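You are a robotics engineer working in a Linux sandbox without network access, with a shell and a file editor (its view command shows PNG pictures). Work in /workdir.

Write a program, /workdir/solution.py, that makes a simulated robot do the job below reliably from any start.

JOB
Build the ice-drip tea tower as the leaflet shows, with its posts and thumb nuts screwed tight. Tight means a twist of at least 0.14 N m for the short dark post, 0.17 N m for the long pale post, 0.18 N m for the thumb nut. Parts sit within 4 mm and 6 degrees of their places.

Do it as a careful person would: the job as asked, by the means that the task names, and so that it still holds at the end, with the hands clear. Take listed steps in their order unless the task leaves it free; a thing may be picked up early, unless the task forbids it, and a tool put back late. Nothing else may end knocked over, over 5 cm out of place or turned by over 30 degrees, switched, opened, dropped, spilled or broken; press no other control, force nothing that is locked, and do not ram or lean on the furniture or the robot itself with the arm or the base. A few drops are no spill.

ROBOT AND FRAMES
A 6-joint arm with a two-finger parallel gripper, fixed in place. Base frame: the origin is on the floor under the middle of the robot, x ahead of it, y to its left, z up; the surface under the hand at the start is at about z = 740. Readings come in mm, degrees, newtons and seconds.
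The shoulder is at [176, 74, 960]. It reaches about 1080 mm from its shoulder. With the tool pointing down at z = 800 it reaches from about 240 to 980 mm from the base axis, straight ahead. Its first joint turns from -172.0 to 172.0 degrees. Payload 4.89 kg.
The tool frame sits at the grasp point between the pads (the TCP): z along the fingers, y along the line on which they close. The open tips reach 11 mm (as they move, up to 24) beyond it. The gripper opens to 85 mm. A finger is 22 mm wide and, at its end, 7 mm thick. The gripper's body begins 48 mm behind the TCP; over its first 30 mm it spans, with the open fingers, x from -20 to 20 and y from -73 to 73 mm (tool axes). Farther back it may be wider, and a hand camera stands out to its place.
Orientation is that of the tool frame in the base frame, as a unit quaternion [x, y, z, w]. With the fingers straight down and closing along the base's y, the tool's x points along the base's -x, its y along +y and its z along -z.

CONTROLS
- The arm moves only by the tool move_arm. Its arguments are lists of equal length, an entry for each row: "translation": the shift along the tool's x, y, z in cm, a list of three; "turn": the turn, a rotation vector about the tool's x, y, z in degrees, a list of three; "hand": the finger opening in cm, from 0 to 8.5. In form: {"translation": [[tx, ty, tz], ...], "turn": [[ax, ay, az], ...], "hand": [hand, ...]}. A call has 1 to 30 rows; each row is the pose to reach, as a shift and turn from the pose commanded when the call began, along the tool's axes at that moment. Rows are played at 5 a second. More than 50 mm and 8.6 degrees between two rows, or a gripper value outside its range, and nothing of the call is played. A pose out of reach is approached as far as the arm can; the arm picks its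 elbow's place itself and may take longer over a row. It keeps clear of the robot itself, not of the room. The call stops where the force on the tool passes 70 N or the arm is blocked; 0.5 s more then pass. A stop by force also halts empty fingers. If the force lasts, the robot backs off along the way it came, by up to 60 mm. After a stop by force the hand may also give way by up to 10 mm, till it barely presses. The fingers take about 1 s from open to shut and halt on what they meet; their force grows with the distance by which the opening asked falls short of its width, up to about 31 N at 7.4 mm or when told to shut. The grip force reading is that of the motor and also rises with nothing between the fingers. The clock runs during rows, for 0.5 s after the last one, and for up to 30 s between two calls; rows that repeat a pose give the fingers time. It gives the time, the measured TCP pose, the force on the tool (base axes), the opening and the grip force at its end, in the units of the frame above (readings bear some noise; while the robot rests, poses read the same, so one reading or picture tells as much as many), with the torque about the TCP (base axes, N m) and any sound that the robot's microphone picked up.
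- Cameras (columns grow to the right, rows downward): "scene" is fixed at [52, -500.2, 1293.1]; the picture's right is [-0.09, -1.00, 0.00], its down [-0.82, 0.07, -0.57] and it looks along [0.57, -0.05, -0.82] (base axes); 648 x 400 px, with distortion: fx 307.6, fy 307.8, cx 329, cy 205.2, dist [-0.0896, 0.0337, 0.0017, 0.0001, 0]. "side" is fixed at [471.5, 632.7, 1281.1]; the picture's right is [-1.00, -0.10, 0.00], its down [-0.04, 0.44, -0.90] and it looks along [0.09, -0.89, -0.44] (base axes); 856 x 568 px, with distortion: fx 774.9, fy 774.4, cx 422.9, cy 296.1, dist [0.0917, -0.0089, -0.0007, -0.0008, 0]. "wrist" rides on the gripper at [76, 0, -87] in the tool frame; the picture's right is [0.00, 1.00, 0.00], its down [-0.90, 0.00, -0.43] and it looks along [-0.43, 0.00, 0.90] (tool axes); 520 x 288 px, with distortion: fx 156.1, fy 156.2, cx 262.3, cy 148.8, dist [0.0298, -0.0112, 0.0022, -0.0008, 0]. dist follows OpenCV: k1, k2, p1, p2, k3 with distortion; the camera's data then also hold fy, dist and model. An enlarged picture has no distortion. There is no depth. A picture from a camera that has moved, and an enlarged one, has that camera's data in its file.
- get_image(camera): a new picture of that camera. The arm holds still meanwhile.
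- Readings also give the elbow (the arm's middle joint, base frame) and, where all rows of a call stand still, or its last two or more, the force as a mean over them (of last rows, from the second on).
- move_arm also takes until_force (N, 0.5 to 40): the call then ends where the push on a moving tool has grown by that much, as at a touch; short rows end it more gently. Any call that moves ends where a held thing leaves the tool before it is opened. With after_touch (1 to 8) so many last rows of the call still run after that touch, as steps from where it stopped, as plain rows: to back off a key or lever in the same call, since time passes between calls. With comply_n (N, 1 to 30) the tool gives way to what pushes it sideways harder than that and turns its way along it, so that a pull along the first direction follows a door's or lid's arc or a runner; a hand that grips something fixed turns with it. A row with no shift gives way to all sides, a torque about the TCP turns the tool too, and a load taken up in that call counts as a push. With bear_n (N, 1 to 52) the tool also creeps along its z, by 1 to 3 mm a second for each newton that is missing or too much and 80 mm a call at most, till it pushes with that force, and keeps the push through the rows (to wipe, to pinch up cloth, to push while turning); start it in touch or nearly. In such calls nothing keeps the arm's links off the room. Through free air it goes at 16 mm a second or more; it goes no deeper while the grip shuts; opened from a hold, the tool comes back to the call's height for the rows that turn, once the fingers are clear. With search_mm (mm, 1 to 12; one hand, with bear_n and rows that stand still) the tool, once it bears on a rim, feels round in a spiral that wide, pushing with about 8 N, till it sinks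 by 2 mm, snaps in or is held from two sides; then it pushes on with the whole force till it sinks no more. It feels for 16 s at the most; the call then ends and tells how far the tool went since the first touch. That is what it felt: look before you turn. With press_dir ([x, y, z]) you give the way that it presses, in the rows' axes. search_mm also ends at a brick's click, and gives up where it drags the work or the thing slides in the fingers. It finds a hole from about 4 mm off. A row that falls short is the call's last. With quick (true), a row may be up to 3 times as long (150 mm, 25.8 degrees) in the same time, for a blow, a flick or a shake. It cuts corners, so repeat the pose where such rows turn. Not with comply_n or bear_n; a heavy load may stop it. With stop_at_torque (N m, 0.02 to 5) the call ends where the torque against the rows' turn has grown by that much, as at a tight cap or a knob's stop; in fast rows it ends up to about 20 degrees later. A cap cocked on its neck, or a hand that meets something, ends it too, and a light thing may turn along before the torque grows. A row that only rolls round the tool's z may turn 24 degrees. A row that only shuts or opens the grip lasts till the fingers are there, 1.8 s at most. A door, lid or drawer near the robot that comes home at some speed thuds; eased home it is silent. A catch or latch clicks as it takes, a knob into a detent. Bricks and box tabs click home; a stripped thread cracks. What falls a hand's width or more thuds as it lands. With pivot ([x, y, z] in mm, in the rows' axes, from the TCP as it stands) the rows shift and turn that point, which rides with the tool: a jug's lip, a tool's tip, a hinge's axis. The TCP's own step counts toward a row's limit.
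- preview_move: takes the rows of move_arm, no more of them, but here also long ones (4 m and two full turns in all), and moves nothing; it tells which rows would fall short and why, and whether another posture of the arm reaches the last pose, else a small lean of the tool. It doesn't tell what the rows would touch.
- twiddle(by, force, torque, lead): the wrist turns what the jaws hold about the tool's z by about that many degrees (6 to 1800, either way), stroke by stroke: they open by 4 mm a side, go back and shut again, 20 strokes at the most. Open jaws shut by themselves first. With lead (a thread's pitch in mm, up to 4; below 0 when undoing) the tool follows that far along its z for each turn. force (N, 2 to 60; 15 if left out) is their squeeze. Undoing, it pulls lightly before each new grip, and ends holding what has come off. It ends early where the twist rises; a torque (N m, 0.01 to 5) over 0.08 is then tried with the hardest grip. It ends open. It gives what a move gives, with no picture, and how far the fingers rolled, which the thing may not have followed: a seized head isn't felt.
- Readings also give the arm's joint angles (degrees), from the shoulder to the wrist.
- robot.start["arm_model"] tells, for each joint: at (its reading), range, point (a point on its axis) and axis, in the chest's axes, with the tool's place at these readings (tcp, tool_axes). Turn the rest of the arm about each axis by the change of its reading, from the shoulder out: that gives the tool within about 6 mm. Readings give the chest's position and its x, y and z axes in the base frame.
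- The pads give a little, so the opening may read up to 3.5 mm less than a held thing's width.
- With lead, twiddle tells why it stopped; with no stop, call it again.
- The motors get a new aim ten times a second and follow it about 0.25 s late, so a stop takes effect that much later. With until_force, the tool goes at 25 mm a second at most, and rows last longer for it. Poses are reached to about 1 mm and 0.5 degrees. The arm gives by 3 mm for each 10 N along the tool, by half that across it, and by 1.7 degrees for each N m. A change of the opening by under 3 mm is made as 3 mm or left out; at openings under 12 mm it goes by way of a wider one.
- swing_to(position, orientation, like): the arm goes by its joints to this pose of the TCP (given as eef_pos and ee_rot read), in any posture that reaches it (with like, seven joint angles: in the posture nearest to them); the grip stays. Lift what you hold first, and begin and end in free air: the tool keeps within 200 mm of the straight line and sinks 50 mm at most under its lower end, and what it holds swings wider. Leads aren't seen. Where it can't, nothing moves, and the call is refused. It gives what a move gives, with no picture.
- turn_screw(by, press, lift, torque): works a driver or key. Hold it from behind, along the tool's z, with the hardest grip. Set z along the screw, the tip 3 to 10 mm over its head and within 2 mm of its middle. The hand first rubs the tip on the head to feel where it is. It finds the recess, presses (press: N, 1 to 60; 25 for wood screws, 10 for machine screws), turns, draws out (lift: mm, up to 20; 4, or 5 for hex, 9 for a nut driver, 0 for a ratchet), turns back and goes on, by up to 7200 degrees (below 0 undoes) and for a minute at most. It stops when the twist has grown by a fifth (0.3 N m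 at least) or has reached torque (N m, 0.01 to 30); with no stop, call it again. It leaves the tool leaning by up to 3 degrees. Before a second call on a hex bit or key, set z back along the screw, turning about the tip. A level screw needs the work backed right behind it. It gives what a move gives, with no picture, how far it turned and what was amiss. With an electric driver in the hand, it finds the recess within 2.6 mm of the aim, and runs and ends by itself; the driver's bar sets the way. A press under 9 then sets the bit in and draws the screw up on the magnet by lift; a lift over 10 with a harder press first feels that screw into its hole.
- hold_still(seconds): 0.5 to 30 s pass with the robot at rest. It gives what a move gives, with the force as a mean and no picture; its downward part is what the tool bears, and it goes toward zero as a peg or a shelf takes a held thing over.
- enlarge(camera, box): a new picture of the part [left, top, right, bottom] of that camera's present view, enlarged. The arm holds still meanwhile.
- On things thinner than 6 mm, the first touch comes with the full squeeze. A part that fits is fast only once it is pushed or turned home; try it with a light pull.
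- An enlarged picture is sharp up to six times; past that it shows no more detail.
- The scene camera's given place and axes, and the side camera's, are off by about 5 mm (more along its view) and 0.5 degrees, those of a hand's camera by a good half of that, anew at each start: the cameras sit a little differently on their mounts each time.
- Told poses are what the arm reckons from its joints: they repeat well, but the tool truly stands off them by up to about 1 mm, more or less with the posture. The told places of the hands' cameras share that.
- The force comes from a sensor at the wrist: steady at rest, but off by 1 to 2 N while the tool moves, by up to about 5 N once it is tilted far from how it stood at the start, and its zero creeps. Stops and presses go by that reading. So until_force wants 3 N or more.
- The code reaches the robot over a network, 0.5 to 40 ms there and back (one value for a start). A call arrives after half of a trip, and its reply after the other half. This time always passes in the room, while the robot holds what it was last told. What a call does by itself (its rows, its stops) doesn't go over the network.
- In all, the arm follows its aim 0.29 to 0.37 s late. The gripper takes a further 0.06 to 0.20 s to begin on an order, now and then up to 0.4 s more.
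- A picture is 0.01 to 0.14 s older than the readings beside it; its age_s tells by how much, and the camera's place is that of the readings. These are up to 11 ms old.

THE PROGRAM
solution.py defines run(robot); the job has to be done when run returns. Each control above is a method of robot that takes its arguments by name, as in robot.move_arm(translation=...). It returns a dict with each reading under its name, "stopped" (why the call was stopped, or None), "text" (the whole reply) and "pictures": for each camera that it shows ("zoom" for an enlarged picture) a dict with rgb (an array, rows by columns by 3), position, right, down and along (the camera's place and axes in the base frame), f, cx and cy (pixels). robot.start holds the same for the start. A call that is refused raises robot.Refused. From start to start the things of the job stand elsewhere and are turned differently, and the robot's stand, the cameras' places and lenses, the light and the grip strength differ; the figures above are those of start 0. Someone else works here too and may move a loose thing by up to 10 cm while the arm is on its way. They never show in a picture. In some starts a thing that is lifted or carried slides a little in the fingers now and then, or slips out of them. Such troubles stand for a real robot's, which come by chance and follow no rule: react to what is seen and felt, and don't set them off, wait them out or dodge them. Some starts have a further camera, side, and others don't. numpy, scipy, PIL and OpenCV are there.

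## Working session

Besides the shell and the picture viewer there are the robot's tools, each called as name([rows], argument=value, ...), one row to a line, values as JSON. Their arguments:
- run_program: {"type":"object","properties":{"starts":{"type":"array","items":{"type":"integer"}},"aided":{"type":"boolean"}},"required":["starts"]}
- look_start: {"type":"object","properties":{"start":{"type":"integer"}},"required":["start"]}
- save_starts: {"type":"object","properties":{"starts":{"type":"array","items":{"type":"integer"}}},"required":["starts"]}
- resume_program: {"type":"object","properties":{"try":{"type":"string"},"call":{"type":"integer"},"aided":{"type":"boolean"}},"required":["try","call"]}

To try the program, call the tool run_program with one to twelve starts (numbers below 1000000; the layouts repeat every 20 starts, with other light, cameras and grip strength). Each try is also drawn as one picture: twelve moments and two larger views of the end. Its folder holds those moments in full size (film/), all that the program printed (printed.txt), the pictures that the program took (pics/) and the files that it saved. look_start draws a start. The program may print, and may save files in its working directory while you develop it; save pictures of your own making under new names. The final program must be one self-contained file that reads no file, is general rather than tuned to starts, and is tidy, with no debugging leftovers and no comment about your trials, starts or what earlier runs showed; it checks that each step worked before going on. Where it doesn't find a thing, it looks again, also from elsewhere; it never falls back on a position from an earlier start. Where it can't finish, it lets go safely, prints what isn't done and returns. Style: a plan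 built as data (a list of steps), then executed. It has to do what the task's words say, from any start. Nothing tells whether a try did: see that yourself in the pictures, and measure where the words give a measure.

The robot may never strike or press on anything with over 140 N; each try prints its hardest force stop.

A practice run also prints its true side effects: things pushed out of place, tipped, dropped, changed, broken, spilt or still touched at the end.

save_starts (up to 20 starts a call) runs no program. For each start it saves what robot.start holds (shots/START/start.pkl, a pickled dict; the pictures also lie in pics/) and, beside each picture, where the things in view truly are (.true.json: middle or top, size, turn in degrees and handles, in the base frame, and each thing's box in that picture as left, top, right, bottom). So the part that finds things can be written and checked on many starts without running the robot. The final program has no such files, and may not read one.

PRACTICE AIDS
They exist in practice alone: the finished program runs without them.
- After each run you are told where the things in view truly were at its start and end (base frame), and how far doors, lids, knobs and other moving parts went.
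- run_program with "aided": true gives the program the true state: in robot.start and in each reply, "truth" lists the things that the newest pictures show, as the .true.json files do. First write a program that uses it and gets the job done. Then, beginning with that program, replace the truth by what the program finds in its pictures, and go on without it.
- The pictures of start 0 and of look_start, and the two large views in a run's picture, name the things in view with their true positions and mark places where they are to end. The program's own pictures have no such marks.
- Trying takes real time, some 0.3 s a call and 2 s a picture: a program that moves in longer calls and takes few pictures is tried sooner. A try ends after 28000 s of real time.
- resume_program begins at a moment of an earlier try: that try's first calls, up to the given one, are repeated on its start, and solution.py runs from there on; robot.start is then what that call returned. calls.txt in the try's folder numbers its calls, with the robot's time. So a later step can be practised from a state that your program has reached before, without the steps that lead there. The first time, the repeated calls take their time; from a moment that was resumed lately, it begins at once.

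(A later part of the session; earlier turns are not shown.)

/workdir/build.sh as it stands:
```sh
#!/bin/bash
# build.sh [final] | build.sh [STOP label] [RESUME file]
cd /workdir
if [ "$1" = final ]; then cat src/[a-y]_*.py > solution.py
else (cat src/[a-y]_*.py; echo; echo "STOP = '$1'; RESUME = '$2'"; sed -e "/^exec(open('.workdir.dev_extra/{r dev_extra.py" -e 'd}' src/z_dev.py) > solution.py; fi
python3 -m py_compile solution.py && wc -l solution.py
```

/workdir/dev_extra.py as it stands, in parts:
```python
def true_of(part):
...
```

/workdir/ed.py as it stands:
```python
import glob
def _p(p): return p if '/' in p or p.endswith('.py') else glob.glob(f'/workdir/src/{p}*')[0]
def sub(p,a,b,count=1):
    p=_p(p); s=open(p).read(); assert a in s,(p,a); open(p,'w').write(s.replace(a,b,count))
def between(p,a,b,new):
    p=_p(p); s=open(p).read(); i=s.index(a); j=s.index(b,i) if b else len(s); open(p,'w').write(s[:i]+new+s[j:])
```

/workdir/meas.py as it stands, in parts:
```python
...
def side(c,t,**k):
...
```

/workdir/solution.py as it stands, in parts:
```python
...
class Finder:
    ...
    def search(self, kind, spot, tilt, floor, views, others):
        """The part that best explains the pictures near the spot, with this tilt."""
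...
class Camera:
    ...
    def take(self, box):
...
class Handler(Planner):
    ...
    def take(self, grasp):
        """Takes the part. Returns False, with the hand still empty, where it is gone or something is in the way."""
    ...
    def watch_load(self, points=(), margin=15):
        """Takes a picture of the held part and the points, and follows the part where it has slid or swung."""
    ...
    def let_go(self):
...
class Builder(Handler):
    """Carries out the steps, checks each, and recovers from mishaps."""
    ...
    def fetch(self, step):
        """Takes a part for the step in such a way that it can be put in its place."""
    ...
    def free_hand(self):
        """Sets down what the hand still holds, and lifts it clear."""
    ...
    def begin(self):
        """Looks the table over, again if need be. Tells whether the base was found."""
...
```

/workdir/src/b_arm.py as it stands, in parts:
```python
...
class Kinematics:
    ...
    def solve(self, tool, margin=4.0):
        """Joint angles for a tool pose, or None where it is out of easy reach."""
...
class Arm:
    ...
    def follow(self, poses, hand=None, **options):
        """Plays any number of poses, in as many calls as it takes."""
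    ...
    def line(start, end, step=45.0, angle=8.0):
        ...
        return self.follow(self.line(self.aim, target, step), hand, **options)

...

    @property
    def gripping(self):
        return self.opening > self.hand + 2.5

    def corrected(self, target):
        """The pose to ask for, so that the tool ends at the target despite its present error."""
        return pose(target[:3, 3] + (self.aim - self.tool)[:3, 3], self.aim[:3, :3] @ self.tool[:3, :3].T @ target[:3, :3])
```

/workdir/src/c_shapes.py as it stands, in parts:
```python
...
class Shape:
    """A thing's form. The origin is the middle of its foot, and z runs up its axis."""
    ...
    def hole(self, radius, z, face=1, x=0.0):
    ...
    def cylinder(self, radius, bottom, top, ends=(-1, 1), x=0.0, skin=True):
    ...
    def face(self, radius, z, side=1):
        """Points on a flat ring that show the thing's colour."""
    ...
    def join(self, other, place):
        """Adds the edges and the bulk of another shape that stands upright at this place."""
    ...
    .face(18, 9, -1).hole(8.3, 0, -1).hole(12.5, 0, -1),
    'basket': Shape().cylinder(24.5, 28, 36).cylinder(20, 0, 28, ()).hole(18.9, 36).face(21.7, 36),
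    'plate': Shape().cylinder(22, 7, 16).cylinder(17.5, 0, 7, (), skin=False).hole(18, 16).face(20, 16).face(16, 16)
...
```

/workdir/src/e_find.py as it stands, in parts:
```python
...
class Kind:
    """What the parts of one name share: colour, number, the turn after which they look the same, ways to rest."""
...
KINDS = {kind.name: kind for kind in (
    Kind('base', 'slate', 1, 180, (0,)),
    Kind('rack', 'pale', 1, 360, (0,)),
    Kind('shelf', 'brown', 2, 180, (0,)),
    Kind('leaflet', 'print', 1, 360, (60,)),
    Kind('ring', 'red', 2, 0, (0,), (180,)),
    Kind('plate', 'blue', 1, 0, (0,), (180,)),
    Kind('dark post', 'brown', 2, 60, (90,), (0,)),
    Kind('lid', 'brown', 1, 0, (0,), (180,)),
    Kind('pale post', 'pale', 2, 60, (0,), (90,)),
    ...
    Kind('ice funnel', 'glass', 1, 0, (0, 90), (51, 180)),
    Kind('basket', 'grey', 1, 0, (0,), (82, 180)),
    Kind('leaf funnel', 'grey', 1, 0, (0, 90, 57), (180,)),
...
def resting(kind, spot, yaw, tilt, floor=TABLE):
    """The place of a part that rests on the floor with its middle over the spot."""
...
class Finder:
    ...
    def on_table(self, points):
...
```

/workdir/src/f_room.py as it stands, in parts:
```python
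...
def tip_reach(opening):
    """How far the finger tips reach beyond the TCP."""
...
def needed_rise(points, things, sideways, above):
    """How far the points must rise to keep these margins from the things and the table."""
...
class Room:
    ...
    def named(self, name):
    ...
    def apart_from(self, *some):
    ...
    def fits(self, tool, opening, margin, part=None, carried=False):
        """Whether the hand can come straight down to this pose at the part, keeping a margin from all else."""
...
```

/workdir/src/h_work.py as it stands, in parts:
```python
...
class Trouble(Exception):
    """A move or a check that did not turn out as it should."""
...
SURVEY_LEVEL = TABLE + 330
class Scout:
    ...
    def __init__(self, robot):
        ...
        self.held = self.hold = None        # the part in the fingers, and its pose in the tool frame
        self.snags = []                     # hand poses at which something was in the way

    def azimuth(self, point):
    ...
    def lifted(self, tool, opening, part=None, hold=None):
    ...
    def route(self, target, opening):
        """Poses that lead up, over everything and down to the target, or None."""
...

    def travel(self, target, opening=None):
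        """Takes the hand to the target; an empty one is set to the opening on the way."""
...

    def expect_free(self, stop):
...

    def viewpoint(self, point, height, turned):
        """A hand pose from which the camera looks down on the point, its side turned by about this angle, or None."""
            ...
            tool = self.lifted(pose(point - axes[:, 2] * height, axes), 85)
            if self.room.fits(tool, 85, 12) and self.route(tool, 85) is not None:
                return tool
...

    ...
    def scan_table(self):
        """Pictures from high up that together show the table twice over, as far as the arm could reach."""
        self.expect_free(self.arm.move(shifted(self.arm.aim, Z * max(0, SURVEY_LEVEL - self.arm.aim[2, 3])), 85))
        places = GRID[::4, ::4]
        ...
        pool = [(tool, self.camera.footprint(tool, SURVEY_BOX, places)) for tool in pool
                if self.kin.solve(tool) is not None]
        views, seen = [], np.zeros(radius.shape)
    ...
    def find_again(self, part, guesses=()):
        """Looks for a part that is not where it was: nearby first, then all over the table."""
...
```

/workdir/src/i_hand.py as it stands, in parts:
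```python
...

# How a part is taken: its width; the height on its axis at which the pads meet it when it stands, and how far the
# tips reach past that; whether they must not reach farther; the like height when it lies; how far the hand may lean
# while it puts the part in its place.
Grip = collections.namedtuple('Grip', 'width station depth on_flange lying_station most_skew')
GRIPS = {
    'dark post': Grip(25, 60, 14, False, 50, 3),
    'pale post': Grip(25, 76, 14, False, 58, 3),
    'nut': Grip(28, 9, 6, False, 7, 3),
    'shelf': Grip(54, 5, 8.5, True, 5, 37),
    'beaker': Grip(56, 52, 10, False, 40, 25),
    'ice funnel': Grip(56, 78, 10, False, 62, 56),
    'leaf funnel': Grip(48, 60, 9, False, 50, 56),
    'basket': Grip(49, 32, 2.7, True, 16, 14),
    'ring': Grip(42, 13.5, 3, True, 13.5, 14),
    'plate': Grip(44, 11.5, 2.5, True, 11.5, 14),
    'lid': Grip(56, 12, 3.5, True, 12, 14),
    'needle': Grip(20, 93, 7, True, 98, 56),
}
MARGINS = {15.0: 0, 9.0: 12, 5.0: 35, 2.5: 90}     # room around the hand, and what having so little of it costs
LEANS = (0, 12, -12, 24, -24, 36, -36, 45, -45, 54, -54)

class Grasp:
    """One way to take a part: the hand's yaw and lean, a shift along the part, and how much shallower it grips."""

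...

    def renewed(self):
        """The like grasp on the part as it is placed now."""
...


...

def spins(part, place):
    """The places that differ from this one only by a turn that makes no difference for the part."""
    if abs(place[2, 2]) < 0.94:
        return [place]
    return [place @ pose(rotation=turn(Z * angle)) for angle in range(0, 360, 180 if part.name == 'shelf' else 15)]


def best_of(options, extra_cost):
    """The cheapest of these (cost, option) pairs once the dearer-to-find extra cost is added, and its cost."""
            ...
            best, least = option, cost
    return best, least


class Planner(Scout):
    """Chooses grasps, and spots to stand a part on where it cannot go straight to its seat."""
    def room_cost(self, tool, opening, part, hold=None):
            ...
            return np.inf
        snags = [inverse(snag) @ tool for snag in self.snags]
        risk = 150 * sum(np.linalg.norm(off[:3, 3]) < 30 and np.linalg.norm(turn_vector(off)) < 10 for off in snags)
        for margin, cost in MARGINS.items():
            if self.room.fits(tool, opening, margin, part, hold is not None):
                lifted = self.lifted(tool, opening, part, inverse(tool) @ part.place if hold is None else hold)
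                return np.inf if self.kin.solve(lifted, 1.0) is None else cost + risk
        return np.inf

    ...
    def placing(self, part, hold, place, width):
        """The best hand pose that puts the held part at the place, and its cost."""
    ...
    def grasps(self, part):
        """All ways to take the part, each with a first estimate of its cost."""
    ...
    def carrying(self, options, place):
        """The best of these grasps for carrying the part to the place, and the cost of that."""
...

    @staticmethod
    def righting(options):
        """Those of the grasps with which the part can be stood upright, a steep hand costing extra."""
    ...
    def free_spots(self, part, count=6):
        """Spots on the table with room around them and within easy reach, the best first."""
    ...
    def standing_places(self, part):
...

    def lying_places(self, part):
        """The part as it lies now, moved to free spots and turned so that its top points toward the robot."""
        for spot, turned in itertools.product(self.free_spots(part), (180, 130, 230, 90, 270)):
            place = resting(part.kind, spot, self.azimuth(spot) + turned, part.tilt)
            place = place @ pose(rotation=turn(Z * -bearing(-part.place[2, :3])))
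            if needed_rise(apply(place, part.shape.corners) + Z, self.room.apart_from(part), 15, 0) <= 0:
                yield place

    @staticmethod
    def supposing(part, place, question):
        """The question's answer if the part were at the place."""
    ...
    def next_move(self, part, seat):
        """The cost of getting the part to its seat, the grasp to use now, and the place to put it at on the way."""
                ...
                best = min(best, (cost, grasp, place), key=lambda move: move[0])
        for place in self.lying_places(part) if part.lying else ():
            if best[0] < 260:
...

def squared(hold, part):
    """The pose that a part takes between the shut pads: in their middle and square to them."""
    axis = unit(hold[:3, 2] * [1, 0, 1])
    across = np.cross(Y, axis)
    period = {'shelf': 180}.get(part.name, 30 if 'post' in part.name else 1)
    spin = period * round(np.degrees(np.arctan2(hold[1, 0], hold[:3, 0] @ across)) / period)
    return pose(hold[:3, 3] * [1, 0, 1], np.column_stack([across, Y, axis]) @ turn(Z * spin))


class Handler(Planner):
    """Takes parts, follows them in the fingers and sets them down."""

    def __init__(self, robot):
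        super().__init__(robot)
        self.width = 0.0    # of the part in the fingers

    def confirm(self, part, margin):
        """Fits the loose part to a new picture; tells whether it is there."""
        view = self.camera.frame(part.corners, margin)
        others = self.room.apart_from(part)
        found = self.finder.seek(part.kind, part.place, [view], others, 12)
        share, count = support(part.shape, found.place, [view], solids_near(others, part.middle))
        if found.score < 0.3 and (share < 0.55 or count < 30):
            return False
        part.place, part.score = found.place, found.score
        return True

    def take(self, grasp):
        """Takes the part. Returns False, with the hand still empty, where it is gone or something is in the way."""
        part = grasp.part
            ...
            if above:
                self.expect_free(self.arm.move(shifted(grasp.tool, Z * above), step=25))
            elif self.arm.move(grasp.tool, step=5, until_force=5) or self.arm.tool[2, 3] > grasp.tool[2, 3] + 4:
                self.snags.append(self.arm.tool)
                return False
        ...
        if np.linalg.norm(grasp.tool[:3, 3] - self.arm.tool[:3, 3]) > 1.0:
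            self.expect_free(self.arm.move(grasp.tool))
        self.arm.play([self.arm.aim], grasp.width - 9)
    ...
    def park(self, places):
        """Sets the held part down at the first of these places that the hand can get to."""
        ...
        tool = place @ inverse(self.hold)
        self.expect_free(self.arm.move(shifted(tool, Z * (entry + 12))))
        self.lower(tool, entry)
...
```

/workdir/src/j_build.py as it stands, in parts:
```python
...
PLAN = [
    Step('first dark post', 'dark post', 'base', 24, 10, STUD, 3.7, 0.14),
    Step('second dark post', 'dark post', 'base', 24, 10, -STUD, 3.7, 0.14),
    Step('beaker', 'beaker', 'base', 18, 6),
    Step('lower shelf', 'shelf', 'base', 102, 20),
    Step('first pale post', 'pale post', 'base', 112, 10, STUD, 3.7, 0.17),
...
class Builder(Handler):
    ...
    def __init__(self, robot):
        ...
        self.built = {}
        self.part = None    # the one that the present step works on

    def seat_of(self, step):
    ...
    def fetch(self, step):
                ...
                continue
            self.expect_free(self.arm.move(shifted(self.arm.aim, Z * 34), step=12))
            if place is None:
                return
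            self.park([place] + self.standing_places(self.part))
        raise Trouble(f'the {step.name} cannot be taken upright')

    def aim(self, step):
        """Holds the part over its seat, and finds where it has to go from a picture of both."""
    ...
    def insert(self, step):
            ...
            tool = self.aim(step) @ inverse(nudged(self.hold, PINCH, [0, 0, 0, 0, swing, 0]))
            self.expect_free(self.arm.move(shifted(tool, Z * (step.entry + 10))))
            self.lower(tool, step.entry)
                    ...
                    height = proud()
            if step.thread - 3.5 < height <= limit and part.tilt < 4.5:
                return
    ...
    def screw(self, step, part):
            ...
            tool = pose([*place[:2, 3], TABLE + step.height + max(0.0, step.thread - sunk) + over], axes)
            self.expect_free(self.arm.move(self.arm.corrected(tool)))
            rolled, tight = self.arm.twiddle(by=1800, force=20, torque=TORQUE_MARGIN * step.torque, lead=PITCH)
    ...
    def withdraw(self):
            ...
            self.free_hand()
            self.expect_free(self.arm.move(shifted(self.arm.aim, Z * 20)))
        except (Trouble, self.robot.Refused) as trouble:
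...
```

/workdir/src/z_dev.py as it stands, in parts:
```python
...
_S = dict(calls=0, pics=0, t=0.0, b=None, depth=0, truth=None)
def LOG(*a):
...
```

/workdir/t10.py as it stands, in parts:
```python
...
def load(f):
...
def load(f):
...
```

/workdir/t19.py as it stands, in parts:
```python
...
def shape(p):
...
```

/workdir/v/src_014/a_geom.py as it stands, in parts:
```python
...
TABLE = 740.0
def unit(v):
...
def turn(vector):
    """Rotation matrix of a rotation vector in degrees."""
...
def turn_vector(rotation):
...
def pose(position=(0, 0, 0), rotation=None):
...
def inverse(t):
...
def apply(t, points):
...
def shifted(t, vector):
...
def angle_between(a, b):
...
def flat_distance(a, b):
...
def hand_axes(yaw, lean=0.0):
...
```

```bash
cd /workdir && python3 - <<'P'
from ed import *
sub('c_shapes',"""    'basket': Shape().cylinder(24.5, 28, 36).cylinder(20, 0, 28, ()).hole(18.9, 36).face(21.7, 36),""",
"""    'basket': Shape().cylinder(24.5, 28, 36).cylinder(20, 4, 28, ()).cylinder(17.6, 0, 1, (-1,), skin=False)
    .hole(18.9, 36).face(21.7, 36).face(11, 0, -1),""")
sub('e_find',"Kind('ring', 'red', 2, 0, (0,), (180,))","Kind('ring', 'red', 2, 0, (0,), (180, 54))")
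sub('e_find',"Kind('plate', 'blue', 1, 0, (0,), (180,))","Kind('plate', 'blue', 1, 0, (0,), (180, 90))")
sub('e_find',"Kind('lid', 'brown', 1, 0, (0,), (180,))","Kind('lid', 'brown', 1, 0, (0,), (180, 90))")
sub('e_find',"(0,), (82, 180))","(0,), (78, 180))")
between('i_hand','# How a part is taken','MARGINS =','''# How a part is taken: its width; the height on its axis at which the pads meet it when it stands, and how far the
# tips reach past that; whether that is on a flange, past which they must not reach; the like height when it lies on
# its side or upside down; how far the hand may lean while it puts the part in its place.
Grip = collections.namedtuple('Grip', 'width station depth on_flange fallen_station most_skew')
GRIPS = {
    'dark post': Grip(25, 60, 14, False, 50, 3),
    'pale post': Grip(25, 76, 14, False, 58, 3),
    'nut': Grip(28, 9, 6, False, 10, 3),
    'shelf': Grip(54, 5, 8.5, True, 5, 37),
    'beaker': Grip(56, 52, 10, False, 40, 25),
    'ice funnel': Grip(56, 78, 10, False, 62, 56),
    'leaf funnel': Grip(48, 60, 9, False, 50, 56),
    'basket': Grip(49, 32, 2.7, True, 31, 14),
    'ring': Grip(42, 13.5, 3, True, 13.5, 14),
    'plate': Grip(44, 11.5, 2.5, True, 11.5, 14),
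    'lid': Grip(56, 12, 3.5, True, 12, 14),
    'needle': Grip(20, 93, 7, True, 98, 56),
}
''')
between('i_hand','class Grasp:','    def renewed','''def squared(hold, part):
    """The pose that a part takes between the shut pads: in their middle and square to them."""
    axis = unit(hold[:3, 2] * [1, 0, 1])
    spin = 30 if 'post' in part.name and not part.lying else 0
    return pose(hold[:3, 3] * [1, 0, 1], np.column_stack([np.cross(Y, axis), Y, axis]) @ turn(Z * spin))


class Grasp:
    """One way to take a part: the hand's yaw and lean, a shift along the part, and how much shallower it grips."""

    def __init__(self, part, yaw, lean, along=0.0, shallower=0.0):
        self.part, self.yaw, self.lean, self.along, self.shallower = part, yaw, lean, along, shallower
        grip = GRIPS[part.name]
        self.width, point, depth = grip.width, [along, 0, grip.station], grip.depth - shallower
        if part.fallen:
            point, depth = [0, 0, grip.fallen_station + along], min(12, grip.fallen_station - 6) - shallower
            self.width *= 1.155 if 'post' in part.name else 1
        point, axes, tip = apply(part.place, point), hand_axes(yaw, lean), tip_reach(self.width)
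        tool = pose(point - axes @ [-5 * np.sign(lean), 0, tip - depth], axes)
        floor = TABLE + 2.3
        if grip.on_flange and not part.fallen and abs(lean) <= grip.most_skew:
            floor = max(floor, point[2] - depth)
        self.tool = shifted(tool, Z * max(0.0, floor - apply(tool, [[-11, 0, tip], [11, 0, tip]])[:, 2].min()))
        self.hold = squared(inverse(self.tool) @ part.place, part)
        self.skew = angle_between(-axes[:, 2], part.place[:3, 2])
        self.opening = min(85.0, self.width + 20)
        self.cost = None

''')
between('i_hand','def spins(','def best_of','''def spins(part, place):
    """The places that differ from this one only by a turn that makes no difference for the part."""
    stride = 180 if part.name == 'shelf' or abs(place[2, 2]) < 0.94 else 15
    return [place @ pose(rotation=turn(Z * angle)) for angle in range(0, 360, stride)]


''')
between('i_hand','    def lying_places','    @staticmethod\n    def supposing','''    def lying_places(self, part):
        """Free spots with the part on its side. One that is upside down goes past its rim, to topple upright."""
        tilt = part.tilt if part.lying else 76 if GRIPS[part.name].on_flange else 90
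        for spot, turned in itertools.product(self.free_spots(part), (180, 130, 230, 90, 270, 0)):
            place = resting(part.kind, spot, self.azimuth(spot) + turned, tilt)
            if needed_rise(apply(place, part.shape.corners) + Z, self.room.apart_from(part), 15, 0) <= 0:
                yield place

''')
sub('i_hand',"for place in self.lying_places(part) if part.lying else ():","for place in self.lying_places(part) if part.fallen else ():")
between('i_hand','def squared(hold, part):\n    """The pose that a part takes between the shut pads: in their middle and square to them."""\n    axis = unit(hold[:3, 2] * [1, 0, 1])\n    across','class Handler','')
sub('e_find',"""    @property
    def lying(self):
        return 20 < self.tilt < 160
""","""    @property
    def fallen(self):
        return self.tilt > 20

    @property
    def lying(self):
        return self.fallen and self.tilt < 160
""")
sub('j_build',"""            self.park([place] + self.standing_places(self.part))
""","""            self.park([place] + self.standing_places(self.part))
            if self.part.fallen:
                self.find_again(self.part)
""")
P
cat > t37.py <<'P'
from t10 import *
import random
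# every part fallen in every way at random spots: how many moves, and is there a way at all
rng=np.random.default_rng(int(sys.argv[1]));runs=sorted(glob.glob('runs/01[45]_*'));runs=[r for r in runs if glob.glob(r+'/state_*')]
cases=[(s,t) for s in PLAN if s.label.split()[0] not in('second',) and s.name!='shelf' for t in KINDS[s.name].tilts+KINDS[s.name].rare_tilts if t>20]
for step,tilt in cases:
    out=[];t0=time.time()
    for k in range(int(sys.argv[2])):
        b=load(runs[rng.integers(len(runs))]);b.built['base']=b.room.named('base')[0]
        for s in PLAN:
            if s is step: break
            p=[p for p in b.room.named(s.name) if p not in b.built.values()][0];p.place=b.seat_of(s);b.built[s.label]=p
        part=[p for p in b.room.named(step.name) if p not in b.built.values()][0]
        for _ in range(50):
            c=part.middle+(b.built['base'].middle-part.middle)*rng.uniform(0,.7)+np.r_[rng.normal(0,35,2),0]
            place=resting(part.kind,c,rng.uniform(0,360),tilt)
            if needed_rise(apply(place,part.shape.corners)+Z,b.room.apart_from(part),3,0)<=0 and b.finder.on_table(c): break
        part.place=place;o=''
        for i in range(5):
            cost,gr,pl=b.next_move(part,b.seat_of(step))
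            if gr is None: o+='NOWAY';break
            to=b.seat_of(step) if pl is None else pl;tool=b.placing(part,gr.hold,to,gr.width)[0]
            o+=f'{"D" if pl is None else "L" if pl[2,2]<.9 else "P"}{gr.lean}>{angle_between(tool[:3,2],-Z):.0f},'
            if pl is None:break
            part.place=pl
            if step.name in('ring','plate','lid') and 70<part.tilt<80: part.place=resting(part.kind,part.middle,0,0)
        out.append(o)
    print(step.name,tilt,f'{(time.time()-t0)/len(out):.0f}s',' | '.join(out),flush=True)
P
(OMP_NUM_THREADS=1 timeout 560 python3 t37.py 1 3 > v/o1.txt 2>&1 & OMP_NUM_THREADS=1 timeout 560 python3 t37.py 2 3 > v/o2.txt 2>&1; wait); paste -d'\n' v/o1.txt v/o2.txt
```

```text
dark post 90 0s P-36>54,D0>0, | P36>54,D0>0, | P24>66,D0>0,
dark post 90 1s P-36>54,D0>0, | P12>78,D0>0, | P24>66,D0>0,
beaker 90 2s P36>54,D0>0, | P12>78,D0>0, | L0>0,P24>66,D0>0,
beaker 90 3s P36>54,D0>0, | P12>78,D0>0, | L-12>12,P-36>54,D0>0,
beaker 180 6s L24>66,P36>54,D0>0, | L36>54,P36>54,D0>0, | L24>66,P36>54,D0>0,
beaker 180 5s L36>54,P36>54,D0>0, | L24>66,P24>66,D0>0, | L24>66,P36>54,D0>0,
pale post 90 1s L-12>12,P36>54,D0>0, | P24>66,D0>0, | P36>54,D0>0,
pale post 90 1s P36>54,D0>0, | P-36>54,D0>0, | P-36>54,D0>0,
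ring 180 7s L36>68,D0>0, | NOWAY | L36>68,D0>0,
ring 180 6s L36>68,D0>0, | NOWAY | L36>68,D0>0,
ring 54 2s P24>30,D0>0, | P-36>18,D0>0, | P-36>18,D0>0,
ring 54 1s P-54>0,D0>0, | P-24>30,D0>0, | P24>30,D0>0,
leaf funnel 90 4s L-12>12,P-45>45,D0>0, | P36>54,D0>0, | D36>54,
leaf funnel 90 2s D-36>54, | P-36>54,D0>0, | P12>78,D0>0,
leaf funnel 57 4s D36>21, | D-36>21, | D-24>33,
leaf funnel 57 3s D36>21, | D-36>21, | P0>57,D0>0,
leaf funnel 180 6s L24>66,P36>54,D0>0, | L24>66,P-36>54,D0>0, | L24>66,P36>54,D0>0,
leaf funnel 180 5s L24>66,P36>54,D0>0, | L24>66,P36>54,D0>0, | L24>66,D36>54,
basket 78 1s L-12>12,P36>42,D0>0, | P-36>42,D0>0, | P24>54,D0>0,
basket 78 1s P12>66,D0>0, | P-36>42,D0>0, | L0>0,P24>54,D0>0,
basket 180 3s L36>68,P24>52,D0>0, | L36>68,P12>64,D0>0, | L36>68,P24>52,D0>0,
basket 180 4s L36>68,P24>52,D0>0, | L36>68,P24>52,D0>0, | L36>68,P36>40,D0>0,
plate 180 8s L36>68,D0>0, | L36>68,D0>0, | L36>68,D0>0,
plate 180 6s L36>68,D0>0, | L36>68,D0>0, | L36>68,D0>0,
plate 90 2s L12>12,P36>54,D0>0, | P36>54,D0>0, | P36>54,D0>0,
plate 90 1s L0>0,P36>54,D0>0, | P36>54,D0>0, | L0>0,P36>54,D0>0,
nut 180 5s L36>54,P36>54,D0>0, | L36>54,P36>54,D0>0, | L24>66,P36>54,D0>0,
nut 180 8s L36>54,P36>54,D0>0, | L-54>36,P-45>45,D0>0, | L24>66,P36>54,D0>0,
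nut 90 1s L0>0,P24>66,D0>0, | NOWAY | P36>54,D0>0,
nut 90 1s L0>0,P24>66,D0>0, | P36>54,D0>0, | P45>45,D0>0,
ring 180 9s L36>68,D0>0, | L36>68,D0>0, | L36>68,D0>0,
ring 180 11s L36>68,D0>0, | L36>68,D0>0, | L36>68,D0>0,
ring 54 1s NOWAY | P24>30,D0>0, | P24>30,D0>0,
ring 54 0s P-24>30,D0>0, | P-24>30,D0>0, | P12>42,D0>0,
ice funnel 90 1s D-36>54, | D-36>54, | D-36>54,
ice funnel 90 1s D-54>36, | L-12>12,D36>54, | L-12>12,D36>54,
ice funnel 51 0s D0>51, | D-24>27, | D-24>27,
ice funnel 51 0s D0>51, | D0>51, | L-36>36,D45>6,
ice funnel 180 7s L24>66,D-45>45, | L24>66,D36>54, | L-45>45,D-45>45,
ice funnel 180 3s L24>66,D36>54, | L24>66,P24>66,D0>0, | L36>54,D36>54,
lid 180 2s L36>68,D0>0, | NOWAY | L36>68,D0>0,
lid 180 4s L36>68,D0>0, | L36>68,D0>0, | L36>68,D0>0,
lid 90 0s P45>45,D0>0, | NOWAY | NOWAY
lid 90 1s P45>45,D0>0, | NOWAY | L0>0,P45>45,D0>0,
needle 85 1s D-36>49, | NOWAY | D-36>49,
needle 85 1s NOWAY | P-12>73,D0>0, | P-12>73,D0>0,
```

```bash
cd /workdir && python3 - <<'P'
from ed import *
between('i_hand','    def lying_places','    @staticmethod\n    def supposing','''    def fallen_places(self, part):
        """Places at free spots for a fallen part. One that is upside down goes on its side, or topples on from there."""
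        tilts = [part.tilt] if part.lying else [76 if GRIPS[part.name].on_flange else 90, 180]
        for tilt, spot, turned in itertools.product(tilts, self.free_spots(part), (180, 130, 230, 90, 270, 0)):
            place = resting(part.kind, spot, self.azimuth(spot) + turned, tilt)
            if needed_rise(apply(place, part.shape.corners) + Z, self.room.apart_from(part), 15, 0) <= 0:
                yield place

''')
between('i_hand','        for place in self.lying_places(part)','        return best\n\n\n# ---','''        for place in self.fallen_places(part) if part.fallen else ():
            if best[0] < 260:
                break
            grasp, cost = self.carrying(options, place)
            if cost < np.inf:
                righting = self.supposing(part, place, lambda: best_of(self.righting(self.grasps(part)), self.grasp_cost))
                best = min(best, (cost + 120 + min(righting[1], 500), grasp, place), key=lambda move: move[0])
''')
between('h_work','    def travel(self','    def viewpoint','''    def go(self, poses, opening=None):
        """Plays a move that should meet nothing."""
        if stop := self.arm.follow(poses, opening):
            if self.held is None or self.arm.gripping:
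                self.snags.append(poses[-1])
            raise Trouble(f'the arm was stopped ({stop})')

    def snagged(self, tool):
        """Whether the way down to a pose like this one was barred before."""
        return any(flat_distance(snag[:, 3], tool[:, 3]) < 30 and np.linalg.norm(turn_vector(inverse(snag) @ tool)) < 10
                   for snag in self.snags)

    def move(self, target, step=45.0, opening=None):
        self.go(self.arm.line(self.arm.aim, target, step), opening)

    def travel(self, target, opening=None):
        """Takes the hand to the target; an empty one is set to the opening on the way."""
        poses = self.route(target, self.arm.opening if opening is None else opening)
        if poses is None:
            self.snags.append(target)
            raise Trouble('no way leads there')
        self.go(poses + [target], opening)

    def rise(self):
        self.move(self.lifted(self.arm.aim, self.arm.opening, self.held, self.hold), 25)

''')
sub('h_work',"if self.room.fits(tool, 85, 12) and self.route","if self.room.fits(tool, 85, 12) and not self.snagged(tool) and self.route")
sub('h_work',"self.expect_free(self.arm.move(shifted(self.arm.aim, Z * max(0, SURVEY_LEVEL - self.arm.aim[2, 3])), 85))","self.move(shifted(self.arm.aim, Z * max(0, SURVEY_LEVEL - self.arm.aim[2, 3])), opening=85)")
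sub('h_work',"if self.kin.solve(tool) is not None]","if self.kin.solve(tool) is not None and not self.snagged(tool)]")
sub('h_work',"# hand poses at which something was in the way","# hand poses that could not be reached")
sub('i_hand',"""        snags = [inverse(snag) @ tool for snag in self.snags]
        risk = 150 * sum(np.linalg.norm(off[:3, 3]) < 30 and np.linalg.norm(turn_vector(off)) < 10 for off in snags)
""","")
sub('i_hand',"else cost + risk","else cost + 200 * self.snagged(tool)")
sub('i_hand',"self.expect_free(self.arm.move(shifted(grasp.tool, Z * above), step=25))","self.move(shifted(grasp.tool, Z * above), 25)")
sub('i_hand',"self.snags.append(self.arm.tool)","self.snags.append(grasp.tool)")
sub('i_hand',"self.expect_free(self.arm.move(grasp.tool))","self.move(grasp.tool)")
sub('i_hand',"self.expect_free(self.arm.move(shifted(tool, Z * (entry + 12))))","self.move(shifted(tool, Z * (entry + 12)))")
sub('j_build',"self.expect_free(self.arm.move(shifted(self.arm.aim, Z * 34), step=12))","self.move(shifted(self.arm.aim, Z * 34), 12)")
sub('j_build',"self.expect_free(self.arm.move(shifted(tool, Z * (step.entry + 10))))","self.move(shifted(tool, Z * (step.entry + 10)))")
sub('j_build',"self.expect_free(self.arm.move(self.arm.corrected(tool)))","self.move(self.arm.corrected(tool))")
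sub('j_build',"self.expect_free(self.arm.move(shifted(self.arm.aim, Z * 20)))","self.move(shifted(self.arm.aim, Z * 20))")
sub('j_build',"if step.thread - 3.5 < height <= limit and part.tilt < 4.5:","if step.thread - 3.5 < height <= limit and (part.tilt < 4.5 or step.name == 'needle'):")
sub('j_build',"        self.part = None\n        for attempt","        self.part, self.snags = None, []\n        for attempt")
P
grep -n expect_free src/*; grep -n "c25[0-9] " runs/015_start46/log.txt | cut -c1-200 | head -40
```

```text
220:[ 575.9 c254 p81]    tower (view80,view81) True base moved [0.3 0.5] -0.11 TRUE d[ 0.  -0.4  0.5] tilt0
221:[ 575.9 c254 p81]    member (view80,view81) shelf 0.80 on base [ -0.8  -0.1 102. ] tilt0.0 TRUE d[ 0.5 -0.8  0. ] tilt0
222:[ 575.9 c254 p81]    member (view80,view81) shelf 0.81 on base [ -0.8  -0.  101.9] tilt0.7 TRUE d[ 0.5 -0.7  0.1] tilt0
223:[ 575.9 c254 p81] > put first pale post
224:[ 575.9 c254 p81]  > choose first pale post
225:[ 575.9 c254 p81]  < choose (<grasp pale post yaw351 lean0 skew0 open45 along0>,None) 
226:[ 575.9 c254 p81]  > take <grasp pale post yaw351 lean0 skew0 open45 along0>
227:[ 579.2 c256 p82]     confirm view82 True <pale post [ 680.8 -138.   796.5] tilt0 s0.38> moved [ -2.2 -15.8   0. ] -16.6 
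228:[ 580.6 c258 p83]     confirm view83 True <pale post [ 684.8 -141.1  796.5] tilt0 s0.78> moved [ 4.  -3.1  0. ] -5.7 
229:[ 584.0 c259 p83]     . move 13 hand 45.0 {'until_force': 5}   [ 685.7 -141.1  826.2] F [ 0.4 -1.  -1.5] op 44.8 0.0 
```

```bash
cd /workdir && grep -H -A1 "bear_n" runs/01[345]_*/log.txt | grep -v '^--' | sed -E "s/\{'bear_n': 5, 'press_dir': \[[^]]*\]/{/; s/ +/ /g" | cut -c6-210; ./lg.sh 015_start51 | head -60
```

```text
014_start42/log.txt:[ 597.6 c225 p76] . move 3 hand 16.0 {'bear_n': 5, 'search_mm': 3, 'press_dir': [0.0044481390153346895, 0.0044921008564565955, 0.9999800173449447]} stopped in row 3: it sank and bears a
014_start42/log.txt-[ 597.6 c226 p77] track view77 change [ 0.1 -0.2 -0.1] [0.1 0.2] sup 0.80 z116.0 tilt0.0 TRUE d[ 0.4 -0.5 0.5] tilt0
014_start44/log.txt:[ 518.3 c214 p71] . move 3 hand 16.0 {'bear_n': 5, 'search_mm': 3, 'press_dir': [0.013715593485493201, -0.008242159445774794, 0.9998719664552114]} [-1.2, 2.7, -0.7] [ 366.8 -353.5 940.6
014_start44/log.txt-[ 518.3 c215 p72] track view72 change [-0.2 0.1 -0.7] [-0.4 0.6] sup 0.80 z115.8 tilt1.0 
014_start47/log.txt:[ 137.9 c92 p34] . move 3 hand 16.0 {'bear_n': 5, 'search_mm': 3, 'press_dir': [0.000530143138647435, 0.004441199123763416, 0.9999899972992711]} stopped in row 3: it sank and bears agai
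014_start47/log.txt-[ 137.9 c93 p35] track view35 change [ 0. 0.3 -0.2] [0.1 0.4] sup 0.75 z28.3 tilt0.1 TRUE d[0.5 0.4 0.2] tilt0
014_start49/log.txt:[ 96.6 c64 p25] . move 3 hand 16.0 {'bear_n': 5, 'search_mm': 3, 'press_dir': [0.0006285040602563255, 0.0018995234177810604, 0.9999979983947125]} stopped in row 3: it sank and bears aga
014_start49/log.txt-[ 96.6 c65 p26] track view26 change [0.2 0.1 0.1] [0.2 0.2] sup 0.79 z28.2 tilt0.1 TRUE d[-0.9 -0.6 0.3] tilt0
015_start39/log.txt:[ 115.7 c78 p32] . move 6 hand 16.0 {} [ 511.7 -301.9 841.8] F [-0.7 1. 5.1] op 24.9 38.5 
015_start39/log.txt-[ 115.7 c79 p33] track view33 change [ 0.3 -0. 0.3] [-0. 0.2] sup 0.63 z31.7 tilt0.8 TRUE d[-0.3 -0.9 -3.2] tilt0
015_start39/log.txt:[ 119.0 c80 p33] . move 6 hand 16.0 {, 'search_mm': 3} stopped in row 6: it sank and bears again, or is held from two sides [-0.1, 0.2, 0.0] [ 511.6 -301.8 841.8] F [-0.1 -0.7 -0.5] op 
015_start39/log.txt-[ 119.0 c81 p34] track view34 change [-0. 0.1 0. ] [0. 0.1] sup 0.64 z31.6 tilt1.0 TRUE d[-0.2 -1.1 -3.1] tilt0
015_start39/log.txt:[ 127.0 c89 p37] . move 6 hand 16.0 {} [ 515.9 -293.3 843.8] F [-2.5 1.3 -0.6] op 24.9 37.9 
015_start39/log.txt-[ 127.0 c90 p38] track view38 change [-0.1 0. -0. ] [0.1 0.1] sup 0.62 z33.4 tilt0.7 TRUE d[ 0.6 -1.5 -3.9] tilt0
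015_start39/log.txt:[ 144.4 c91 p38] . move 6 hand 16.0 {, 'search_mm': 3} [-3.4, 6.2, -0.2] [ 512. -287.1 842.3] F [-3.8 -7.6 2.7] op 24.9 38.6 
015_start39/log.txt-[ 144.4 c92 p39] track view39 change [ 0.1 -0.2 -0.1] [0.6 0.6] sup 0.63 z32.0 tilt0.4 TRUE d[ 0.3 -1.7 -3.5] tilt0
015_start39/log.txt:[ 587.0 c234 p83] . move 6 hand 16.0 {} [ 459.2 -443.5 950.1] F [0.7 0.1 5.2] op 24.9 31.2 
015_start39/log.txt-[ 587.0 c235 p84] track view84 change [-0.1 -0. 0.1] [0. 0.1] sup 0.79 z122.8 tilt0.3 TRUE d[-0.6 -0.3 -0.3] tilt0
015_start39/log.txt:[ 591.0 c236 p84] . move 6 hand 16.0 {, 'search_mm': 3} stopped in row 6: it sank and bears again, or is held from two sides [-0.7, 0.8, -6.2] [ 458.3 -442.8 944. ] F [-0.2 0.3 0.2] op 
015_start39/log.txt-[ 591.0 c237 p85] track view85 change [ 0.1 -0.1 0.1] [0.1 0.3] sup 0.76 z116.5 tilt0.2 TRUE d[-0.4 -1. -0. ] tilt0
015_start43/log.txt:[ 118.1 c77 p31] . move 6 hand 16.0 {} [ 509.2 -317.8 837.6] F [-3.3 -0.5 5.4] op 24.8 42.1 
015_start43/log.txt-[ 118.1 c78 p32] track view32 change [-0.2 0.2 -0.1] [ 0.2 -0.1] sup 0.76 z27.9 tilt0.1 TRUE d[ 0.5 -0. 0.6] tilt0
015_start50/log.txt:[ 598.8 c255 p85] . move 6 hand 16.0 {} [ 508.5 -432.8 946. ] F [ 0.6 -2.9 3.7] op 24.8 28.0 
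015_start50/log.txt-[ 598.8 c256 p86] track view86 change [ 0. -0. 0.1] [-0.1 0.1] sup 0.63 z119.3 tilt0.5 TRUE d[-0.1 0.5 -2.8] tilt0
015_start50/log.txt:[ 615.8 c257 p86] . move 6 hand 16.0 {, 'search_mm': 3} [-3.1, -2.0, -0.1] [ 505.3 -434.9 945.6] F [ 1.1 -2.2 1.7] op 24.8 27.8 
015_start50/log.txt-[ 615.8 c258 p87] track view87 change [-0.2 0.1 2.5] [-0.1 -0.4] sup 0.75 z116.3 tilt0.1 TRUE d[-0.2 0.8 0.2] tilt0
015_start54/log.txt:[ 534.0 c206 p70] . move 6 hand 16.0 {} [ 473.4 -429.9 948.5] F [-0.3 0.1 3.7] op 24.8 32.9 
015_start54/log.txt-[ 534.0 c207 p71] track view71 change [ 0.1 -0. -0. ] [0. 0.] sup 0.81 z122.4 tilt0.5 TRUE d[-0.7 0.7 0.1] tilt0
015_start54/log.txt:[ 537.8 c208 p71] . move 6 hand 16.0 {, 'search_mm': 3} stopped in row 6: it sank and bears again, or is held from two sides [-1.4, -0.7, -6.2] [ 472.1 -430.5 942.2] F [ 0.8 0. -1. ] op
015_start54/log.txt-[ 537.8 c209 p72] track view72 change [-0.1 -0.1 -0.1] [0.2 0. ] sup 0.82 z116.2 tilt0.3 TRUE d[-1.3 0.4 0.3] tilt0
015_start58/log.txt:[ 429.2 c180 p62] . move 6 hand 16.0 {} [ 530.7 -401.5 942. ] F [-1.3 0.6 5.1] op 24.9 32.2 
015_start58/log.txt-[ 429.2 c181 p63] track view63 change [0.2 0.1 0. ] [0.1 0.1] sup 0.84 z116.4 tilt0.1 
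015_start58/log.txt:[ 543.8 c207 p71] . move 6 hand 16.0 {} [ 409.2 -489.9 948.3] F [-0.5 0.7 4.9] op 24.9 31.2 
015_start58/log.txt-[ 543.8 c208 p72] track view72 change [ 0. 0.1 -0. ] [-0. -0.] sup 0.83 z122.5 tilt0.2 TRUE d[-0.6 1.4 0. ] tilt0
015_start58/log.txt:[ 547.9 c209 p72] . move 6 hand 16.0 {, 'search_mm': 3} stopped in row 6: it sank and bears again, or is held from two sides [-1.0, 0.6, -6.2] [ 408.4 -489.3 941.8] F [-0.7 1.2 0.6] op 
015_start58/log.txt-[ 547.9 c210 p73] track view73 change [-0.1 -0.3 -0.3] [-0.4 0.4] sup 0.81 z116.3 tilt0.1 TRUE d[-0.4 1. 0.2] tilt0
== 015_start51
second dark : 236 c110 track view39 change [-0.1 0.1 -0.3] [ 2.6 -0.2] sup 0.51 z38.3 tilt90.3 TRUE d[-0.9 0.8 -0.1] tilt90
lower shelf: 445 c189 !! INJECT row 2 of 10
lower shelf: 451 c192 !! INJECT at [ 788.2 -279.8 899.9] None
lower shelf: 451 c192 !! TROUBLE the arm was stopped (the held thing left the tool)
lower shelf: 451 c192 > recover lower shelf
lower shelf: 463 c199 > find_again <shelf [ 788.1 -280. 769.2] tilt0 s0.84> ()
lower shelf: 472 c204 locate shelf (view64,view65) <shelf [ 850. -196.1 757.9] tilt4 s0.81> TRUE d[-0. 1.1 -0.9] tilt0
first pale p: 512 c233 . move 3 hand 16.0 stopped in row 3: the held thing left the tool [715.1 77.2 858.9] F [ 0.1 0.1 -0.4] op 16.1 0.1
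first pale p: 512 c233 !! TROUBLE the arm was stopped (stopped in row 3: the held thing left the tool; the commanded pose is now the measured one)
first pale p: 512 c233 > recover first pale post
first pale p: 524 c240 > find_again <pale post [714.6 77. 796.5] tilt0 s0.78> ()
first pale p: 533 c245 locate pale post (view78,view79) <pale post [715.9 76.7 796.5] tilt0 s0.63>
second pale : 677 c280 !! INJECT row 5 of 11
second pale : 681 c283 !! INJECT at [ 631. -327.6 969.1] None
second pale : 681 c283 !! TROUBLE the arm was stopped (the held thing left the tool)
second pale : 681 c283 > recover second pale post
second pale : 692 c290 > find_again <pale post [ 631.3 -327.7 820.6] tilt0 s0.79> ()
second pale : 702 c296 locate pale post (view93,view94) <pale post [ 653.1 -211.3 796.5] tilt0 s0.67> TRUE d[-0.1 0.3 0.5] tilt0
leaf funnel: 877 c354 !! INJECT row 5 of 17
leaf funnel: 881 c357 !! INJECT at [ 502.4 -434.7 957.8] None
leaf funnel: 881 c357 !! TROUBLE the arm was stopped (the held thing left the tool)
leaf funnel: 881 c357 > recover leaf funnel
leaf funnel: 892 c364 > find_again <leaf funnel [ 502.1 -434.5 782. ] tilt0 s0.68> ()
leaf funnel: 902 c370 locate leaf funnel (view115,view116) <leaf funnel [ 413.4 -447.6 776. ] tilt0 s0.81> TRUE d[0.6 0.6 0. ] tilt0
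leaf funnel: 918 c380 track view120 change [-0. -0.5 2.7] [-0.1 -0.9] sup 0.76 z140.2 tilt1.4 TRUE d[-0.6 0.9 -0.2] tilt1
upper shelf: 1016 c446 track view141 change [ 0.8 -0.4 6.1] [ 0.2 -0.3] sup 0.86 z242.0 tilt0.2 TRUE d[ 0.4 1.2 -0. ] tilt0
upper ring: 1433 c525 !! INJECT row 4 of 11
upper ring: 1437 c528 !! INJECT at [ 609.8 -296.2 1006.8] None
upper ring: 1437 c528 !! TROUBLE the arm was stopped (the held thing left the tool)
upper ring: 1437 c528 > recover upper ring
upper ring: 1447 c535 > find_again <ring [ 609.8 -296.2 749. ] tilt0 s0.84> ()
upper ring: 1457 c541 locate ring (view166,view167) <ring [ 589.6 -269.8 749. ] tilt0 s0.86> TRUE d[0.4 0.8 0. ] tilt0
```

```bash
cd /workdir && rm -f inject.on && cat > x4.py <<'P'

def _run(robot):
    import re
    seed = int(re.search(r'start(\d+)', os.getcwd())[1])
    b = Builder(robot); b.begin()
    names = [['ring', 'nut', 'needle', 'beaker'], ['plate', 'basket', 'ice funnel', 'lid'], ['lid', 'leaf funnel', 'nut', 'ring'], ['basket', 'needle', 'plate', 'ice funnel']][seed % 4]
    for name in names:
        try:
            part = min(b.room.named(name), key=lambda p: abs(flat_distance(p.middle, b.kin.origin) - 600))
            step = next(s for s in PLAN if s.name == name); b.snags = []
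            tilt = 100 if name == 'needle' else 140
            for spot, turned in itertools.product(b.free_spots(part), (180, 0, 90, 270)):
                place = resting(part.kind, spot, b.azimuth(spot) + turned, tilt, TABLE + 35)
                g, c = b.carrying(b.grasps(part), place)
                if g is not None: break
            if g is None or not b.take(g): print(name, 'cannot be upset'); continue
            b.move(shifted(b.arm.aim, Z * 34), 12)
            b.travel(b.placing(part, b.hold, place, b.width)[0]); b.let_go(); LOG('!! INJECT upset', name)
            b.part = part; b.find_again(part)
            b.part = b.room.things[-1]; t0 = b.part.tilt; t = _S['t']
            rest = [p for p in b.room.named(name) if p is not b.part]
            for i, p in enumerate(rest): b.built[f'x{i}'] = p
            b.fetch(step); b.watch_load()
            print(name, f'fell to tilt {t0:.0f}; righted in {_S["t"]-t:.0f} s', true_of(b.held))
            b.park(b.standing_places(b.held))
            for i, p in enumerate(rest): del b.built[f'x{i}']
        except Trouble as e:
            print(name, 'TROUBLE', e); b.built = {'base': b.built['base']}
            try: b.free_hand()
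            except Trouble: pass
P
./build.sh && cat x4.py >> solution.py
```

```text
2045 solution.py
```

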